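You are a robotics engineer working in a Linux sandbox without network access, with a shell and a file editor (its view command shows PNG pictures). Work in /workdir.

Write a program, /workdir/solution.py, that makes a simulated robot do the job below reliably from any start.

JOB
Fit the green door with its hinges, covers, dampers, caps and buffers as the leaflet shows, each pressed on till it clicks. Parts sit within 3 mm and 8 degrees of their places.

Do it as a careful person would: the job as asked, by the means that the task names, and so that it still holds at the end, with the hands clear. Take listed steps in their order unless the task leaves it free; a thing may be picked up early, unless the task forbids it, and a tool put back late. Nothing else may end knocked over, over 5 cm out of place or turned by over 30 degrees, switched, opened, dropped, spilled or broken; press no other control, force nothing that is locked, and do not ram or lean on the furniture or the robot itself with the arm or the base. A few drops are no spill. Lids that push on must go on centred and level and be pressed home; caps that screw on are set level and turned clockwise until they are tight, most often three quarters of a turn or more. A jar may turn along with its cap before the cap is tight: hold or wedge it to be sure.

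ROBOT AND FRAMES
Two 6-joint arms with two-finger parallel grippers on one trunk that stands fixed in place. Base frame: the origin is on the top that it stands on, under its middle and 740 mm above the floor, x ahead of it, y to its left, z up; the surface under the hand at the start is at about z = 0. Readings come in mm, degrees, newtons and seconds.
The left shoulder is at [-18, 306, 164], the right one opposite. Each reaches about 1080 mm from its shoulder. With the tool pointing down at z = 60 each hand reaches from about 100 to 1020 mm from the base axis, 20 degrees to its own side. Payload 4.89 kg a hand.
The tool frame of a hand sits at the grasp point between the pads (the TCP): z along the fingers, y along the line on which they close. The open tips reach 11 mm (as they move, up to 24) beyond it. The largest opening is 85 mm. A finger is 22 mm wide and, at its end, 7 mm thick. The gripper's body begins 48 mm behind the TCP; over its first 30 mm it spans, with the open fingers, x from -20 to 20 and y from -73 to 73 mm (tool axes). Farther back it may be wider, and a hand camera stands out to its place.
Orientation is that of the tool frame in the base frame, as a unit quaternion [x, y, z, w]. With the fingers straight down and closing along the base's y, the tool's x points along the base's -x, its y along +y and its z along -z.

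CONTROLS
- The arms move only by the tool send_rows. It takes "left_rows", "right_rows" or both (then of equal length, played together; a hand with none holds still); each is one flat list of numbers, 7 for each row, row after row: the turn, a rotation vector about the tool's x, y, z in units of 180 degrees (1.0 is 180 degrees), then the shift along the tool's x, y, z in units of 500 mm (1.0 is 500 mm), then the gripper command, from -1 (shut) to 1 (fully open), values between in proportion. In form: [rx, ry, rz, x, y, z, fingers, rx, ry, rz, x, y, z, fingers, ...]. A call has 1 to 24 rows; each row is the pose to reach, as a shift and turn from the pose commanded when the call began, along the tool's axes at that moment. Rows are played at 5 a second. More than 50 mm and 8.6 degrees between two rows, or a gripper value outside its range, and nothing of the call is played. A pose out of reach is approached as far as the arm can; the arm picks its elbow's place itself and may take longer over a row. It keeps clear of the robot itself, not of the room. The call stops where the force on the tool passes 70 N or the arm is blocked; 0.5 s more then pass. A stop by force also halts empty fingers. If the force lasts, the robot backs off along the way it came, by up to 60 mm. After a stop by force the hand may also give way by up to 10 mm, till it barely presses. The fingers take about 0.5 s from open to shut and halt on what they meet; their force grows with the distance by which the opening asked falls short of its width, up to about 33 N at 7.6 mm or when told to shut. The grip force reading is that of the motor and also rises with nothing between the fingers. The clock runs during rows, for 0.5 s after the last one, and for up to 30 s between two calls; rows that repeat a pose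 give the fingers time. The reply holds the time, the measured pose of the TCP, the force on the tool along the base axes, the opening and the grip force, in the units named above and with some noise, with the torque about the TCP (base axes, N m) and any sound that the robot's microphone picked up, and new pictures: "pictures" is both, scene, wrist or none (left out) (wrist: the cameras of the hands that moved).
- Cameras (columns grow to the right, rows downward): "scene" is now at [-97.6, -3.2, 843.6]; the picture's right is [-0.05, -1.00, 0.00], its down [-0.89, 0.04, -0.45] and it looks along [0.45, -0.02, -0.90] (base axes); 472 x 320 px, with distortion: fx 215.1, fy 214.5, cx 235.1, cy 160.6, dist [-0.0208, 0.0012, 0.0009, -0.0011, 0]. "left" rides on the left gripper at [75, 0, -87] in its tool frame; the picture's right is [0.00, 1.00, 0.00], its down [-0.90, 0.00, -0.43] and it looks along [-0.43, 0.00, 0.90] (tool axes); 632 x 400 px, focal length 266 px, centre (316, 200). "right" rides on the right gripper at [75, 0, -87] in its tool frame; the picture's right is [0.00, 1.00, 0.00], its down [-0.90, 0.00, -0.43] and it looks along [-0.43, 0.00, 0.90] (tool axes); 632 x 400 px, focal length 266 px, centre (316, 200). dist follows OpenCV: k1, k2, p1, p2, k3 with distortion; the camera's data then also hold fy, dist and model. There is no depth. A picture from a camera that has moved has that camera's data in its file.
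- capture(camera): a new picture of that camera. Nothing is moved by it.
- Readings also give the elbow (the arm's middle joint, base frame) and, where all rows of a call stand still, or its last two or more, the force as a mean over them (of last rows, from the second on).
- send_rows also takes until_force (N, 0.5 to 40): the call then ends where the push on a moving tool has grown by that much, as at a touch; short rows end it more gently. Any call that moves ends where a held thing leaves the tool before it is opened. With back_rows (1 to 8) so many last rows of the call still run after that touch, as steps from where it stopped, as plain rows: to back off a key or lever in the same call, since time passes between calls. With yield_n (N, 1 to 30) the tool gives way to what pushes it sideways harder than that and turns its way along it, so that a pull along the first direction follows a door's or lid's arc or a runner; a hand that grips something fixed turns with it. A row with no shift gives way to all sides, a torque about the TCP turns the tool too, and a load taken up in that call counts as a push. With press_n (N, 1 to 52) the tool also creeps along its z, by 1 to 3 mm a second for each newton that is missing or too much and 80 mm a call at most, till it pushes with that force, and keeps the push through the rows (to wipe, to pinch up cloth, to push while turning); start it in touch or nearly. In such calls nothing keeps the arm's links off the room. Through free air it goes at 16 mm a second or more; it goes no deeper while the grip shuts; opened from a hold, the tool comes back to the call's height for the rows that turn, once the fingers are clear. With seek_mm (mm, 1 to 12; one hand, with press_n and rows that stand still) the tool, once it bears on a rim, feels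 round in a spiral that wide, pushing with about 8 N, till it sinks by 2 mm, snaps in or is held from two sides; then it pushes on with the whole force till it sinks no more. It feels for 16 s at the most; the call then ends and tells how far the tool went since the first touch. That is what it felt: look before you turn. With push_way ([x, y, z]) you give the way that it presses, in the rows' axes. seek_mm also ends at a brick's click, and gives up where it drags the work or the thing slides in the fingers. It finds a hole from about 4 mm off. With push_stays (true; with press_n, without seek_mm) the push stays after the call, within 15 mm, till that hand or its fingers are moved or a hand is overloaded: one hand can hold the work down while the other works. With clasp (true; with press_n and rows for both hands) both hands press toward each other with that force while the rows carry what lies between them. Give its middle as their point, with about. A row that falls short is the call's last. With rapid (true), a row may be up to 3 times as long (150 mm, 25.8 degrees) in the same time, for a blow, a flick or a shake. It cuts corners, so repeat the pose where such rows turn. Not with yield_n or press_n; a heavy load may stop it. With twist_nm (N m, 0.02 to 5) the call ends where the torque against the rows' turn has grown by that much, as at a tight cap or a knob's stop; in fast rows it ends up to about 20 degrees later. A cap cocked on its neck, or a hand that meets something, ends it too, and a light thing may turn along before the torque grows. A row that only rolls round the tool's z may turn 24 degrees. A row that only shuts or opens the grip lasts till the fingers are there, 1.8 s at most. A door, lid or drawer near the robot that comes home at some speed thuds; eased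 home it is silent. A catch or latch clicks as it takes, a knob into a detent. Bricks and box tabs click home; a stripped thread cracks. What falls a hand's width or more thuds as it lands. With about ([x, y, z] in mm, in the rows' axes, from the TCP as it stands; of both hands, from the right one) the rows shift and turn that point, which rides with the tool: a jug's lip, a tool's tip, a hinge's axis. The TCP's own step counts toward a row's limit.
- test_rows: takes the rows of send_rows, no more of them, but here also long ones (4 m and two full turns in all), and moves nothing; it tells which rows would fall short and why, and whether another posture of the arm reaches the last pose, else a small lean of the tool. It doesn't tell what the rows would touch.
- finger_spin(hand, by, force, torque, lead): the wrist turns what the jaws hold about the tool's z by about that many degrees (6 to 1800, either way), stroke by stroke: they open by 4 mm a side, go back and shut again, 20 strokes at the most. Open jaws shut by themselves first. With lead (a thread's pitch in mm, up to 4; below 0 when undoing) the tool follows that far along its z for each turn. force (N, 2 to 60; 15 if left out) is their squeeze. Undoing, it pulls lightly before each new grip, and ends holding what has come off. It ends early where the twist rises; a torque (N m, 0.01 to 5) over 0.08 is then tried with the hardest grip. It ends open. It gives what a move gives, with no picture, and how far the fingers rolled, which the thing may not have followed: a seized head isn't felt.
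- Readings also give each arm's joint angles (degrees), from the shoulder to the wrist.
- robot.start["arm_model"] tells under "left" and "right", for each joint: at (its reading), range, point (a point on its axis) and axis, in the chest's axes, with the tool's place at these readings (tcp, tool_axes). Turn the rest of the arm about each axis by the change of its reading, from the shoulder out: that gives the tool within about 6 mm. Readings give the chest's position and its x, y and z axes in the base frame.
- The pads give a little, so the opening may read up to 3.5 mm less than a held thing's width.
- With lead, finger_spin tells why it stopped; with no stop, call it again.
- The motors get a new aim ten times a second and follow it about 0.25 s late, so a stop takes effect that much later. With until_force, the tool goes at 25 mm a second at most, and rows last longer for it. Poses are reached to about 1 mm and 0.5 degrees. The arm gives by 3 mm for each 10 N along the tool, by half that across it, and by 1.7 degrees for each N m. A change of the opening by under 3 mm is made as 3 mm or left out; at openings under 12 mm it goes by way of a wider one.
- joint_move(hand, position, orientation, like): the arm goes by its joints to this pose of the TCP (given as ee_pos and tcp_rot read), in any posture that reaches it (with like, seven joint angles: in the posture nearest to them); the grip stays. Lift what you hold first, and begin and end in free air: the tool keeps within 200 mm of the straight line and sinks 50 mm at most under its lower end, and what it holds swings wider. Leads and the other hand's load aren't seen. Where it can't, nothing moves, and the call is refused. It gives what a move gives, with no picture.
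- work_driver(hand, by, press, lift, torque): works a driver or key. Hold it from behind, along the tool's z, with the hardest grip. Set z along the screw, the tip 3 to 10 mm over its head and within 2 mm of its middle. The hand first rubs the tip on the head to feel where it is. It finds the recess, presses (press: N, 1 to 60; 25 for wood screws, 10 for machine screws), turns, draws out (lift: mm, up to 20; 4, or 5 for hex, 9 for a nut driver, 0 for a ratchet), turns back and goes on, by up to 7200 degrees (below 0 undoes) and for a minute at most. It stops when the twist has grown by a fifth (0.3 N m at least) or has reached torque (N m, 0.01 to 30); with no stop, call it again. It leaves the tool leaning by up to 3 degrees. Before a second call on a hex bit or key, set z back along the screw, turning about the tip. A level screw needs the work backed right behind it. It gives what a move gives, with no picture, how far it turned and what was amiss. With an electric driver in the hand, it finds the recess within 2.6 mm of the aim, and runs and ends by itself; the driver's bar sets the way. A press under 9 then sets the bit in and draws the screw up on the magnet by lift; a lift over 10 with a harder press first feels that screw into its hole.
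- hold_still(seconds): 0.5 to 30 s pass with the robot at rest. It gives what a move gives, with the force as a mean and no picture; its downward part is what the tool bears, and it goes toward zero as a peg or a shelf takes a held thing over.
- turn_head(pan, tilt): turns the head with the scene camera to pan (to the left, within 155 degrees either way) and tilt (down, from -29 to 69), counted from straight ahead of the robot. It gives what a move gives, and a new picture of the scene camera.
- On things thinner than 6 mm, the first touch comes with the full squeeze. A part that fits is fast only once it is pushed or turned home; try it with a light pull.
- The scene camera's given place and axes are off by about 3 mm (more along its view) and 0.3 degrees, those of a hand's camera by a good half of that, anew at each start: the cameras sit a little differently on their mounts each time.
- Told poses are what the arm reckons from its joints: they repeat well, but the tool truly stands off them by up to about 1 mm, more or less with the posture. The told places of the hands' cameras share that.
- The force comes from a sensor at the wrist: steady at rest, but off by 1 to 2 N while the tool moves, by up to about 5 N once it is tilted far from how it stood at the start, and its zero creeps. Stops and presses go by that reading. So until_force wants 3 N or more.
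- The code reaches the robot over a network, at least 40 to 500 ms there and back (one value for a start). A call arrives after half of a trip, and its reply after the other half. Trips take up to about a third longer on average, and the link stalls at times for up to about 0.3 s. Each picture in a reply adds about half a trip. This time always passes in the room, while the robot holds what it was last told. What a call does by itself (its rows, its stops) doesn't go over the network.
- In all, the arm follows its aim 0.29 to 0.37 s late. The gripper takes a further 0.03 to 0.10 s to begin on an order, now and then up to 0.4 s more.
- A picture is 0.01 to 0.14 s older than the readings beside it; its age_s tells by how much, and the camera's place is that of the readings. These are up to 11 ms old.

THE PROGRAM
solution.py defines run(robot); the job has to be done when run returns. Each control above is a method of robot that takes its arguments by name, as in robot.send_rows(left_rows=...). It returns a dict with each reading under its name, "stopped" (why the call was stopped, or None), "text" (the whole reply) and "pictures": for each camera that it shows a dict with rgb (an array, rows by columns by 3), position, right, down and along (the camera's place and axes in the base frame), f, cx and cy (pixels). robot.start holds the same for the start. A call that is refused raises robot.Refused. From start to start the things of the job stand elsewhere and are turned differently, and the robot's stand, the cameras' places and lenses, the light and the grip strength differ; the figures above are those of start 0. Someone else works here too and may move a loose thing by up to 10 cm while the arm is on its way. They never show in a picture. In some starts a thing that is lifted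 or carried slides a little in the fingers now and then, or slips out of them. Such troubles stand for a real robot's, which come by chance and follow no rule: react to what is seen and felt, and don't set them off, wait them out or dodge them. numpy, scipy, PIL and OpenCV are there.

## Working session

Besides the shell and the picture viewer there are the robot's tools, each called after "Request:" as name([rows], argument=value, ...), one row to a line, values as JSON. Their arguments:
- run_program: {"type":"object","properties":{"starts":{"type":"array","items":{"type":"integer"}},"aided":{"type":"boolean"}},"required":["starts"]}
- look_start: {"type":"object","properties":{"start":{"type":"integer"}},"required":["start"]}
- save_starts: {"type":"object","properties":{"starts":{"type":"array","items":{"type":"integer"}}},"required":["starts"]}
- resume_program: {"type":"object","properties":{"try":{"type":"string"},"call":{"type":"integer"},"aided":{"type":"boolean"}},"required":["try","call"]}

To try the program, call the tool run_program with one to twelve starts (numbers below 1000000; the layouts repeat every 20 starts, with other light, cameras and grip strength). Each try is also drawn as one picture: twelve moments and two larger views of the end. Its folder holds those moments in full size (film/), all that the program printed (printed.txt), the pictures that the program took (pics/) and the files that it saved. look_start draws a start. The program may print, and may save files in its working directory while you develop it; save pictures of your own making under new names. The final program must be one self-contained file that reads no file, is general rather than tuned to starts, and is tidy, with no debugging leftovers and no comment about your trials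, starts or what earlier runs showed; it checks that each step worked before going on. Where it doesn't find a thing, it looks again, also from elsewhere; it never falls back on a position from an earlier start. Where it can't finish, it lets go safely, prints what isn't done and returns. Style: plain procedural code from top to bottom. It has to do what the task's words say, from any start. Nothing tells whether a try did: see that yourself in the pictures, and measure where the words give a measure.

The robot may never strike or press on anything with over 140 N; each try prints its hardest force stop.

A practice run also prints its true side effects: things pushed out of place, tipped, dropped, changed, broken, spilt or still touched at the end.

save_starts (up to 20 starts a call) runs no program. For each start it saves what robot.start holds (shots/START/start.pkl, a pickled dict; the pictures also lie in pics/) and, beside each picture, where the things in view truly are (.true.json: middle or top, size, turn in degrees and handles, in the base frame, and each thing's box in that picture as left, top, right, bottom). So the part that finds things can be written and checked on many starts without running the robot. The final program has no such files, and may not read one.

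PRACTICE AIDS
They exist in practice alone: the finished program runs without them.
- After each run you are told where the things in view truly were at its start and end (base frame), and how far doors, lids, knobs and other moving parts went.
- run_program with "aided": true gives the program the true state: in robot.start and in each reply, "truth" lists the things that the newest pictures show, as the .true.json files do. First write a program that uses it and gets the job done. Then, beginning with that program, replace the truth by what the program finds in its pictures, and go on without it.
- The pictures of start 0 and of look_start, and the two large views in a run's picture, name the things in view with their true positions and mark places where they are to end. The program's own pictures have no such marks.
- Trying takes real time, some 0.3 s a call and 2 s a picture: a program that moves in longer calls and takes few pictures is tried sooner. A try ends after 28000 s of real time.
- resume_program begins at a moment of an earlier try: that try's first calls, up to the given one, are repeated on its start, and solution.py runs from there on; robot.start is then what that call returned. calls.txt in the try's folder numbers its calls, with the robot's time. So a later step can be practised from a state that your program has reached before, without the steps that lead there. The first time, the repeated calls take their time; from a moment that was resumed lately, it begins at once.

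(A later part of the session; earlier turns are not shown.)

```bash
cd /workdir; wc -l src/*.py; cat src/d_tparts.py
```

```text
   154 src/a_geom.py
   185 src/b_models.py
   338 src/c_arm.py
   246 src/d_see.py
   209 src/d_tparts.py
   345 src/e_look.py
   475 src/f_plan.py
   255 src/g_act.py
   188 src/z_run.py
  2395 total
# ---------------------------------------------------------------- finding the parts

KINDS = ("hinge", "cover", "damper", "cap", "buffer")
TILTS = [turn(X, 0), turn(X, 20), turn(X, -20), turn(Y, 20), turn(Y, -20)]

# For each kind: the point that stands out in a picture, how far the true one may be from it,
# the headings to try, and the ways in which it may lie, the usual ones first.
SEARCH = {
    "hinge": ((45, 0, 20), (33, 9, 9), range(0, 360, 9),
              [turn(Y, a) @ turn(X, b) for a in (0, 16, 30) for b in (-36, -18, 0, 18, 36)],
              [turn(Y, a) @ turn(X, b) for a in (0, 18) for b in (-100, -65, 65, 100, 160, 180, 200)]),
    "cover": ((0, 0, 3), (6, 24, 6), range(0, 180, 10), TILTS, [turn(X, 180), turn(Y, 90), turn(Y, 45)]),
    "damper": ((0, 0, 3), (6, 6, 9), range(0, 360, 15),
               TILTS + [turn(X, 90), turn(X, -90), turn(Y, 90)], [turn(X, 180)]),
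    "cap": ((0, 0, 3), (9, 9, 9), range(0, 360, 15), TILTS, [turn(X, 180), turn(X, 90), turn(Y, 90)]),
    "buffer": ((0, 0, 3), (6, 6, 6), range(0, 360, 20), [turn(Y, 93), turn(Y, 60)], [turn(X, 180), turn(X, 0)]),
}


def neutral(image):
    red, yellow = tints(image)
    return above(0.13, np.abs(red - 0.02), 0.06) * above(0.3, np.abs(yellow), 0.1)


def colour_map(kind, image, scale):
    """How much each pixel looks like a part of that kind, in a picture of `scale` pixels to the mm."""
    def around(operation, channel, size):
        size = 2 * round(size * scale / 2) + 1
        return cv2.morphologyEx(channel, operation, np.ones((size, size), np.uint8))

    red, yellow = tints(image)
    if kind == "damper":
        return above(-red, 0.15, 0.1) * above(-yellow, 0.12, 0.1)
    if kind == "buffer":
        return above(red, 0.4, 0.12)
    if kind == "cover":
        ratio = (image[..., 0] + 5) / (around(cv2.MORPH_CLOSE, image[..., 0], 40) + 5)
        return neutral(image) * above(0.7, ratio, 0.25)
    if kind == "cap":
        size = 2 * round(28 * scale) + 1
        lines = (np.ones((1, size)), np.ones((size, 1)), np.eye(size * 3 // 4 | 1), np.eye(size * 3 // 4 | 1)[::-1])
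        ground = np.max([cv2.morphologyEx(image[..., 2], cv2.MORPH_OPEN, k.astype(np.uint8)) for k in lines], 0)
        ratio = (image[..., 2] + 5) / (ground + 5)
        return neutral(image) * above(ratio, 1.25, 0.3)
    filled = around(cv2.MORPH_CLOSE, image, 11)
    return neutral(filled) * neutral(image) * above(0.7, (image[..., 1] + 5) / (filled[..., 1] + 5), 0.3)


def find_seeds(kind, views, frame, half_x, half_y, count):
    """The points in an area where the views agree best on the colour of that kind."""
    maps = []
    for view in views:
        scale = view.focal[0] / max(camera_pose(view)[Z, 3], 120)
        blur = {"hinge": 6, "cover": 6, "buffer": 2.5}.get(kind, 4.5) * scale
        maps.append(cv2.GaussianBlur(colour_map(kind, view.image, scale).astype(np.float32), (0, 0), blur))
    grids = np.array([ground_grid(shift(0, 0, z) @ frame, half_x, half_y, 3) for z in range(6, 62, 9)])
    votes, seen_from = [], [None] * len(views)
    for grid in grids[np.argsort(np.abs(grids[:, 0, 0, Z] - 25))]:
        total, weights = 0, 0.1
        for k, (view, image) in enumerate(zip(views, maps)):
            if seen_from[k] is None:
                rays = unit(camera_pose(view)[:3, 3] - grid)
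                seen_from[k] = from_above(view, grid, image)[1] * rays[..., Z] ** 4
            if seen_from[k].any():
                total, weights = total + seen_from[k] * sample(image, project(view, grid)[0]), weights + seen_from[k]
        votes.append(total / weights * np.ones(grid.shape[:2]))
    points = grids[np.argsort(np.abs(grids[:, 0, 0, Z] - 25))].reshape(-1, 3)
    votes = np.ravel(votes)
    points, votes = points[votes > 0.04], votes[votes > 0.04]
    votes[point_gaps(points, np.concatenate([W.board @ SURROUNDINGS[1:], HEAD_POST[:2]])).min(1) < 12] = 0
    votes[norm(np.abs(points[:, :2]) - SHOULDER[:2], axis=1) < 95] = 0
    if kind == "cover":
        votes[point_gaps(points * (1, 1, 0) + 12 * UP, W.board @ MODELS["board"].boxes[1:3]).min(1) < 12] = 0
    seeds = []
    while len(seeds) < count and votes.max(initial=0) > 0:
        seeds.append(points[votes.argmax()])
        votes[norm(points[:, :2] - seeds[-1][:2], axis=1) < 26] = 0
    return seeds


def best_views(views, point, count):
    """The nearest views that see a point, from sides that differ."""
    def cost(view):
        ray = camera_pose(view)[:3, 3] - point
        return norm(ray) * (1.6 - 0.6 * unit(ray)[Z]) + sum(
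            max(0, 20 - angle(ray, camera_pose(other)[:3, 3] - point)) * 6 for other in chosen)

    left, chosen = [view for view in views if in_sight(view, point[None], border=12)[0]], []
    while left and len(chosen) < count:
        chosen.append(left.pop(int(np.argmin([cost(view) for view in left]))))
    return chosen


def cut_out(view, point, radius, scale):
    """The part of a view round a point, at `scale` pixels to the mm."""
    pixel, local = project(view, point)
    zoom, size = scale * local[Z] / view.focal[0], round(2 * radius * scale * 1.3)
    image = cv2.GaussianBlur(view.image, (0, 0), 0.4 / zoom) if zoom < 0.8 else view.image
    warp = np.c_[np.eye(2) * zoom, size / 2 - zoom * pixel]
    return SimpleNamespace(**{**vars(view), "focal": view.focal * zoom, "centre": warp @ (*view.centre, 1),
                              "image": cv2.warpAffine(image, warp, (size, size), borderMode=cv2.BORDER_REPLICATE)})


def edge_maps(image):
    """For eight ways across an edge, how clear such an edge is at or next to each pixel."""
    dx, dy = (cv2.Sobel(image, cv2.CV_32F, *order, scale=1 / 8) for order in ((1, 0), (0, 1)))
    level, maps = image.mean(2) + 20, []
    for a in np.arange(8) * np.pi / 8:
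        across, along = (norm(c * dx + s * dy, axis=2) for c, s in ((np.cos(a), np.sin(a)), (-np.sin(a), np.cos(a))))
        clear = np.clip((across - 0.8 * along) / level / 0.14, 0, 1).astype(np.float32)
        maps.append(cv2.GaussianBlur(cv2.dilate(clear, np.ones((3, 3))), (0, 0), 0.8))
    return np.array(maps)


def body_map(kind, patch):
    return cv2.dilate(colour_map(kind, patch.image, 0.8).astype(np.float32), np.ones((3, 3)))


def body_points(kind):
    """Points of a part that show its colour; of a hinge, its dark marks."""
    if kind == "hinge":
        return np.array([dot[:3] for dot in HINGE_DOTS] + [(29, 0, 22), (39, 0, 22)], float)
    return put(MODELS[kind].boxes[0], CUBE * 0.6)


def colour_share(kind, pose, views, boxes=NO_BOXES):
    shares = []
    for view in views:
        patch = cut_out(view, put(pose, MODELS[kind].middle), MODELS[kind].radius + 35, 0.8)
        points = put(pose, body_points(kind))
        points = points[in_sight(view, points, boxes)]
        if len(points):
            shares += list(sample(body_map(kind, patch), project(patch, points)[0]))
    return float(np.mean(shares)) if shares else 0.0


def rough_poses(kind, seed, views, attitudes, count):
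    """The poses round a seed point that match the edges and the colours best."""
    model, (anchor, spread, headings, *_) = MODELS[kind], SEARCH[kind]
    moves = np.array(list(itertools.product(*(np.arange(-s, s + 1.0, 3) for s in spread))))
    poses = [shift(*seed) @ turn(Z, a) @ attitude @ shift(*-np.array(anchor))
             for attitude in attitudes for a in headings]
    scores = np.zeros((len(poses), len(moves)))
    for view in views:
        patch = cut_out(view, seed, 1.4 * model.radius + 35, 0.8)
        maps = np.concatenate([edge_maps(patch.image), body_map(kind, patch)[None]])
        size, origin = maps.shape[1], project(patch, seed)[0]
        for k, pose in enumerate(poses):
            edges = edges_seen(model, pose, view, quick=True)
            if len(edges[0]) < 5:
                continue
            pixels, _, across, _ = edge_lines(model, pose, patch, edges)
            body = project(patch, put(pose, body_points(kind)))[0]
            layers = np.r_[np.round(np.arctan2(across[:, 1], across[:, 0]) * 8 / np.pi) % 8, np.full(len(body), 8)]
            weights = np.where(edges[2], 1, 0.5) + 1.5 * (model.style[edges[0]] == SPOT)
            weights = np.r_[weights / weights.sum(), np.full(len(body), 0.4 / len(body))]
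            index = (layers * size ** 2 + np.concatenate([pixels, body]).round() @ (1, size)).astype(int)
            steps = ((project(patch, seed + moves @ pose[:3, :3].T)[0] - origin).round() @ (1, size)).astype(int)
            scores[k] += maps.take(steps[:, None] + index, mode="clip") @ weights
    found = []
    for k in np.argsort(-scores.max(1)):
        pose = poses[k] @ shift(*moves[scores[k].argmax()])
        if all(differs(kind, pose, other) > 9 for other in found):
            found.append(pose)
        if len(found) == count:
            break
    return found


def twins(kind):
    """The turns that leave a part looking and fitting the same."""
    return [turn(Z, a) for a in range(0, 360, {"cover": 180, "cap": 180, "buffer": 15}.get(kind, 360))]


def differs(kind, A, B):
    """The farthest that a corner of a part's shape lies apart at two poses."""
    points = MODELS[kind].points
    return min(norm(put(A @ twin, points) - put(B, points), axis=1).max() for twin in twins(kind))


def ground_boxes():
    return np.concatenate([W.board @ SURROUNDINGS[:1], W.board @ BOARD_BOXES, W.door @ MODELS["door"].boxes])


def blinds(part=None):
    """What may hide a part or bear it, apart from the robot, the table and the board."""
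    return np.concatenate([ground_boxes()[2:], part_boxes(p for p in W.parts if p is not part)])


def merit(kind, pose, score, views, part=None):
    """How far a fit is to be believed: by its edges, its colour, and by how it rests on the ground."""
    holes = [W.board @ bore for bore in JIG_BORES] + [W.door @ hole for hole in CUPS + BUFFER_HOLES]
    gap = point_gaps(put(pose, MODELS[kind].at), np.concatenate([ground_boxes()[:2], blinds(part)])).min()
    if any(norm((inv(hole) @ pose)[:3, 3]) < 12 for hole in holes):
        gap = max(gap, 0)
    return (score * (0.35 + 0.65 * min(1, 1.3 * colour_share(kind, pose, views)))
            * np.interp(gap, (-12, -3, 4, 25), (0.5, 1, 1, 0.5)))


def locate(kind, seed, views, part=None):
    """The best pose for a part of that kind near a point, and its merit."""
    views, best = best_views(views, seed, 4), (None, 0.0)
    for attitudes, favour in zip(SEARCH[kind][3:], (1, 0.92)):
        for pose in rough_poses(kind, seed, views[:3], attitudes, 5) if views else ():
            pose, score = fit(MODELS[kind], pose, views, (4, 4, 3, 3, 2, 2, 1.5, 1.5), blinds(part))
            value = merit(kind, pose, score, views, part) * favour
            if value > best[1]:
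                best = pose, value
    return best
```

```bash
cd /workdir; cat src/e_look.py
```

```text
# ---------------------------------------------------------------- looking round

def view_pose(hand, target, distance, yaw, pitch=0.0, roll=0.0):
    """The tool pose that shows the target from that far, clear of the fingers; from above if it doesn't lean."""
    spot = put(W.camera[hand], distance * unit(np.array([0, -0.2, 1])))
    return shift(*target) @ turn(Z, yaw) @ turn(Y, pitch + 14) @ turn(X, roll) @ DOWN @ shift(*-spot)


LEANS = ((-14, 0), (-35, 0), (10, 0), (28, 0), (-14, 25), (-14, -25))


def look_at(hand, target, distance, earlier=(), spread=30, twist=0, leans=LEANS):
    """Take a picture of a place, if it can be `spread` degrees aside and `twist` round from the earlier views."""
    start, extra, boxes = posture(hand), hand_balls(opening(hand), W.load[hand]), scene_boxes()
    other = standing_balls(OTHER[hand]) if W.holder == OTHER[hand] else base_balls(OTHER[hand])
    sides = [camera_pose(view)[:3, 3] - target for view in earlier]
    choices = []
    for yaw, lean, farther in itertools.product(range(0, 360, 20), leans, (1, 1.3, 1.8)):
        pose = view_pose(hand, target, distance * farther, yaw, *lean)
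        q = solve_arm(hand, pose)
        if q is not None:
            eye = put(pose, W.camera[hand][:3, 3])
            likeness = sum(max(0, spread - angle(side, eye - target)) for side in sides)
            likeness += sum(max(0, twist - angle(view.tool[:3, X], pose[:3, X])) for view in earlier) / 2
            cost = np.abs((q - start) * (1.5, 1, 1, 1, 1, 0.6)).max() + 8 * likeness + 300 * (farther - 1)
            choices.append((cost + 1.5 * norm(np.subtract(lean, leans[0])), q, eye))
    large = boxes[norm(boxes[:, :3, :3], axis=(1, 2)) > 60]
    clear = (q for _, q, eye in sorted(choices, key=lambda choice: choice[0])
             if not behind_boxes(np.array([target + 14 * UP]), eye, large)[0]
             and arm_gap(hand, q, extra, boxes, other) > 14)
    for q in itertools.islice(clear, 3):
        with contextlib.suppress(Setback):
            travel(hand, q)
            return take_view(hand)
    raise NoView(f"the {hand} hand can't get a view of {np.round(target)}")


def near_hand(point):
    return "left" if point[Y] > W.board[Y, 3] else "right"


def lookers(point):
    """The hands whose cameras may be sent to a point, the nearer one first."""
    return [hand for hand in (near_hand(point), OTHER[near_hand(point)]) if W.load[hand] is None]


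def look_round(hands, target, distance, count, spread=35):
    """Pictures of a place from several sides, by the first of the hands that can take them."""
    views = []
    for hand in hands:
        with contextlib.suppress(NoView):
            while len(views) < count:
                views.append(look_at(hand, target, distance, views, spread))
    if not views:
        raise NoView(f"neither hand can get a view of {np.round(target)}")
    return views


def glance(hand, pose):
    """A picture from higher up and aside, with the hand turned as it is at that pose."""
    extra, boxes = hand_balls(opening(hand), W.load[hand]), scene_boxes()
    for x, y, up in (-60, 0, 70), (-35, 0, 60), (0, 45, 50), (0, -45, 50), (0, 0, 60):
        q = solve_arm(hand, shift(0, 0, up) @ pose @ shift(x, y, 0))
        if q is not None and arm_gap(hand, q, extra, boxes, standing_balls(OTHER[hand])) > 12:
            travel(hand, q)
            break
    return take_view(hand)


def survey(spots, distance=320):
    """Look down at these places, given in the board's axes."""
    views = []
    for x, y in spots:
        target = put(W.board, (x, y, JIG_TOP))
        with contextlib.suppress(NoView):
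            views.append(look_at(lookers(target)[0], target, distance, leans=((5, 0), (-14, 0), (20, 0))))
    return views


SURVEY = [(side * x, y) for side in (-1, 1)
          for x, y in ((20, 0), (210, 100), (400, 100), (400, -110), (210, -110), (300, 0))]


def sink(points, heights, tilt=None):
    """How a thing settles on what is at these heights under its points, given from its centre of weight.

    Gives its tilt toward x and y and its rise, and the heights that are left.
    """
    plane = points * (1, 1, 0) + UP
    move = linprog((0, 0, 1), -plane, heights, bounds=[(tilt and -tilt, tilt)] * 2 + [(None, None)]).x
    return move, heights + plane @ move


def door_bearing():
    """The points of the door's underside, in its own x and y, that rest on the board."""
    under = ground_grid(np.eye(4), 180, 95, 5).reshape(-1, 3)
    heights = clearances(put(W.door, under) * (1, 1, 0) + 30 * UP, W.board @ MODELS["board"].boxes)
    return under[sink(under, np.minimum(heights, 30))[1] < 0.25, :2]


def settled(part, pose):
    """The pose in which a part would come to rest, if it were let go at that one."""
    model = MODELS[part.kind]
    ground = np.concatenate([ground_boxes()[:2], blinds(part)])
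    for _ in range(3):
        centre, points = put(pose, model.boxes[0][:3, 3]), put(pose, np.concatenate([model.at, model.points]))
        (x, y, rise), _ = sink(points - centre, clearances(points, boxes_near(ground, centre, 70)), 0.07)
        pose = shift(*centre + rise * UP) @ spin(np.degrees((y, -x, 0))) @ shift(*-centre) @ pose
    return pose


def set_door(pose):
    W.door = pose
    for part in W.parts:
        if part.seat is not None:
            part.pose = pose @ part.seat


BOARD_SHADOW = 0.6                      # the shadow at its foot makes the board seem that much lower
FLAT = (0, 0, 0, 1e7, 1e7, 0)           # springs that keep a thing's tilt
LEVEL = (0, 0, 1e5, 1e7, 1e7, 0)        # and its height too


def find_board(views):
    rough = rough_board(views)
    level = shift(*W.board[:2, 3], 0) @ turn(Z, heading(W.board))
    door = NO_BOXES if W.door is None else W.door @ MODELS["door"].boxes
    fits = [fit(MODELS["board"], start, views, (9, 7) + COARSE, door, (start, LEVEL))
            for start in (level, rough) if start is not None]
    W.board = max(fits, key=lambda found: found[1])[0]


def find_door(views):
    """Find the door anew in views from high up; tells whether it was found."""
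    rough = rough_door(views)
    if rough is None:
        return False
    whole = assembly()
    fits = [fit(whole, rough @ turn(Z, a), views, (12, 9) + COARSE) for a in (0, 180)]
    pose, score = max(fits, key=lambda found: found[1])
    if score > 0.3:
        set_door(pose)
    return score > 0.3


def balance_colours(views):
    """Take the colour cast out of each hand's camera, by the known tints of the board."""
    grid = ground_grid(W.board @ shift(0, 0, BOARD_TOP + 1), 390, 140, 10).reshape(-1, 3)
    for hand in HANDS:
        seen = [(view, grid[in_sight(view, grid, scene_boxes())]) for view in views if view.camera == hand]
        colours = [sample(view.image, project(view, points)[0]) for view, points in seen if len(points)]
        if colours:
            red, yellow = np.median(tints(np.concatenate(colours)), 1)
            gains = np.exp([0.18 - red, 0, yellow - 0.43]).astype(np.float32)
            W.gains[hand] = W.gains[hand] * gains
            for view, _ in seen:
                view.image *= gains


def calibrate(views):
    """Learn from near views of the door how the hands' cameras truly sit."""
    for hand in HANDS[::-1]:
        cup = min((put(W.door, cup[:3, 3]) for cup in CUPS), key=lambda p: norm(p - W.shoulder[hand]))
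        near = []
        for distance in 140, 140, 140, 200:
            near.append(look_at(hand, cup, distance, near, 40, 60))
        views = views + near
    door, score = fit(MODELS["door"], W.door, views, COARSE + COARSE, calibrate=True)
    board, _ = fit(MODELS["board"], W.board, views, COARSE, door @ MODELS["door"].boxes, (W.board, FLAT))
    W.board = shift(0, 0, -board[Z, 3]) @ board
    W.rise = shift(0, 0, -board[Z, 3] - BOARD_SHADOW)
    set_door(W.rise @ door)
    return score


def track_door(views, seat=None):
    """Take the door's place from near views of it; it keeps its height and tilt unless it has plainly rocked."""
    whole, loose = assembly(), part_boxes(p for p in W.parts if p.seat is None)
    pose, score = fit(whole, W.door, views, (12, 9) + COARSE, loose, (W.door, LEVEL))
    rocked = pose
    for _ in range(3):
        rocked, better = fit(whole, rocked, views, (9,) + COARSE, loose, (rocked, (0, 0, 3, 30, 30, 0)))
    if better > score + (0.03 if len(views) > 1 else 0.1) and angle(rocked[:3, Z], pose[:3, Z]) > 0.5:
        pose, score = rocked, better
    if seat is not None:
        keep = np.add(LEVEL, (1, 1, 0, 0, 0, 300))
        pose, near = fit(assembly(seat[:3, 3], 75), pose, views, FINE, loose, (pose, keep))
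        score = min(score, near + 0.1)
    if score < 0.4:
        W.door_known = False
        raise Setback("the door is not where it was")
    set_door(pose)
    return score


def track_board(views):
    """The board lies loose: take its place anew from what near views show of it."""
    on_it = np.concatenate([W.door @ MODELS["door"].boxes, part_boxes(W.parts)])
    pose, score = fit(MODELS["board"], W.board, views, COARSE, on_it, (W.board, np.add(LEVEL, (1, 1, 0, 0, 0, 3e4))))
    if score > 0.4:
        W.board = pose


def search_door():
    """Look for the door from high up, then take its place from near by."""
    views = survey([(-60, 0), (60, 0), (0, -110)], 340)
    if not find_door(views):
        views += survey(SURVEY)
        find_board(views)
        if not find_door(views):
            raise Setback("the door can't be found")
    for cup in CUPS:
        target = put(W.door, cup[:3, 3])
        views += look_round(lookers(target), target, 170, 2, 45)
    set_door(fit(assembly(), W.door, views, COARSE, part_boxes(p for p in W.parts if p.seat is None))[0])
    W.door_known = True


def refine(part, start, views, reaches=COARSE):
    """Fit a loose part to the views, at rest on the ground if that fits about as well: (pose, score)."""
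    model = MODELS[part.kind]
    pose, score = fit(model, start, views, reaches, blinds(part))
    rest = settled(part, pose) if part.kind != "hinge" and score > 0.2 else None
    if rest is not None and differs(part.kind, rest, pose) < 7:
        rest, other = fit(model, rest, views, COARSE[1:], blinds(part), (rest, LEVEL), np.eye(4))
        if other > score - 0.12:
            pose, score = rest, other
    if part.kind == "buffer":
        x, y, _ = (-UP if abs(pose[Z, Z]) < 0.9 else start[:3, X]) @ pose[:3, :3]
        pose = pose @ turn(Z, math.degrees(math.atan2(y, x)))
    return pose, score


def inspect(part, hands=None):
    """Look closely at a loose part from two sides and take its pose from that; tells the views."""
    def judge(start):
        pose, score = refine(part, start, views, (8, 6) + COARSE)
        expected = part.lying is not None and not part.misses and differs(part.kind, pose, part.pose) < 4
        return pose, max(merit(part.kind, pose, score, views, part), 0.85 * score * expected)

    target = middle_of(part)
    views = look_round(hands or lookers(target), target, 110 + MODELS[part.kind].radius, 2)
    track_board(views)
    pose, value = judge(part.pose)
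    if value < 0.6 or part.kind != "hinge":
        other, _ = locate(part.kind, put(pose if value > 0.3 else part.pose, SEARCH[part.kind][0]), views, part)
        if other is not None:
            pose, value = max((pose, value), judge(other), key=lambda found: found[1])
    others = part_boxes(p for p in W.parts if p is not part)
    if value < 0.38 or box_gap(pose @ MODELS[part.kind].boxes, others) < -5:
        part.pose, part.near = None, target
        part.misses.append(target)
        raise Setback(f"a {part.kind} is not where it was thought to be")
    part.pose, part.misses = pose, []
    return views


def check_hand(hand, *views):
    """See how the part sits between the fingers now; the first view is the hand's own.

    One camera can't tell a shift along its line of sight, so a part that has plainly moved is taken to have slid down.
    """
    check_grip(hand)
    part, tool = W.load[hand], views[0].tool
    model, alone = MODELS[part.kind], [SimpleNamespace(**{**vars(view), "boxes": view.bare}) for view in views]
    guess = tool @ part.in_hand
    middle = put(guess, model.middle)
    x, _, z = (middle - camera_pose(views[0])[:3, 3]) @ tool[:3, :3]
    sight = shift(*middle - tool[:3, 3]) @ tool @ turn(Y, math.degrees(math.atan2(x, z)))

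    def fit_from(move, reaches, firm):
        start = sight @ move @ inv(sight) @ guess
        springs = firm, 10, 4 * firm if len(views) == 1 else firm, 1e4, 4 * firm + 200 * (part.kind == "buffer"), 1e4
        return fit(model, start, alone, reaches, hold=(start, springs), axes=sight)

    pose, score = fit_from(np.eye(4), COARSE[3:], 15)
    down = unit(-sight[Z, :3] * (1, 0, 1))
    moves = [shift(*down * far) for far in (0, 2.5, 5, 8)] + [shift(across, 0, 0) for across in (-5, -2.5, 2.5, 5)]
    for move, degrees in itertools.product(moves, (0,) if part.kind == "buffer" else (0, -12, 12)):
        other, better = fit_from(move @ turn(Y, degrees), COARSE[2:], 2)
        better -= 0.08 + 0.006 * apart(other, guess)[1]
        if better > score:
            pose, score = other, better
    move = inv(sight) @ pose @ inv(guess) @ sight
    if len(views) == 1 and move[X, 3] * np.sign(down[X]) > 2 and abs(down[X]) > 0.4:
        deeper = move[X, 3] * down[Z] / down[X]
        pose, score = fit_from(shift(0, 0, deeper - move[Z, 3]) @ move, FINE, 15)
    part.in_hand = inv(tool) @ pose
    return score


def new_part(kind):
    return SimpleNamespace(kind=kind, pose=None, in_hand=None, seat=None, lying=None, near=None, misses=[],
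                           clicked=False, presses=0, bumps=0, moves=0, setbacks=0)


def middle_of(part):
    return put(part.pose, MODELS[part.kind].middle)


def spot_parts(kind, views, frame, half_x, half_y, count):
    """The likeliest poses of parts of that kind in an area, apart from those that are known."""
    boxes, found, sure = MODELS[kind].boxes, [], []
    misses = [point for part in W.parts if part.kind == kind for point in part.misses]
    for seed in find_seeds(kind, views, frame, half_x, half_y, 4 + 3 * count):
        taken = np.concatenate([part_boxes(W.parts)] + [pose @ boxes for pose in sure])
        if len(sure) < count and point_gaps(seed, taken).min(initial=99) > 6:
            pose, value = locate(kind, seed, views)
            if value > 0.28 and box_gap(pose @ boxes, taken) > -5:
                value *= 0.7 ** sum(norm(put(pose, MODELS[kind].middle) - point) < 15 for point in misses)
                found.append((pose, value))
                if value > 0.5:
                    sure.append(pose)
    poses = []
    for pose, value in sorted(found, key=lambda f: -f[1]):
        if value > 0.28 and all(box_gap(pose @ boxes, other @ boxes) > -3 for other in poses):
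            poses.append(pose)
    return poses[:count]


def find_parts(views):
    """Give a place to each part that has none, as far as these views show one."""
    for kind in "damper", "hinge", "cover", "cap", "buffer":
        lost = [p for p in W.parts if p.kind == kind and p.pose is None and p.in_hand is None]
        if lost:
            for part, pose in zip(lost, spot_parts(kind, views, W.board @ shift(0, -40, 0), 540, 290, len(lost))):
                part.pose = pose


def search_part(part):
    """Look for a part round where it was last, then all over, then all over from other places."""
    if part.near is not None and len(part.misses) < 3:
        target = np.r_[part.near[:2], JIG_TOP]
        with contextlib.suppress(NoView):
            views = look_round(lookers(target), target, 260, 4)
            part.pose = next(iter(spot_parts(part.kind, views, shift(*target[:2], 0), 180, 180, 1)), None)
    if part.pose is None:
        find_parts(survey(SURVEY))
    if part.pose is None:
        spots = [(side * x, y) for side in (-1, 1) for y, row in ((-250, (450, 280, 90)), (-60, (90, 280, 470)),
                                                                  (150, (470, 280, 90))) for x in row]
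        find_parts(survey(spots + W.random.uniform(-35, 35, (len(spots), 2)), 250))
    if part.pose is None:
        part.setbacks += 3
        raise Setback(f"a {part.kind} can't be found")
```

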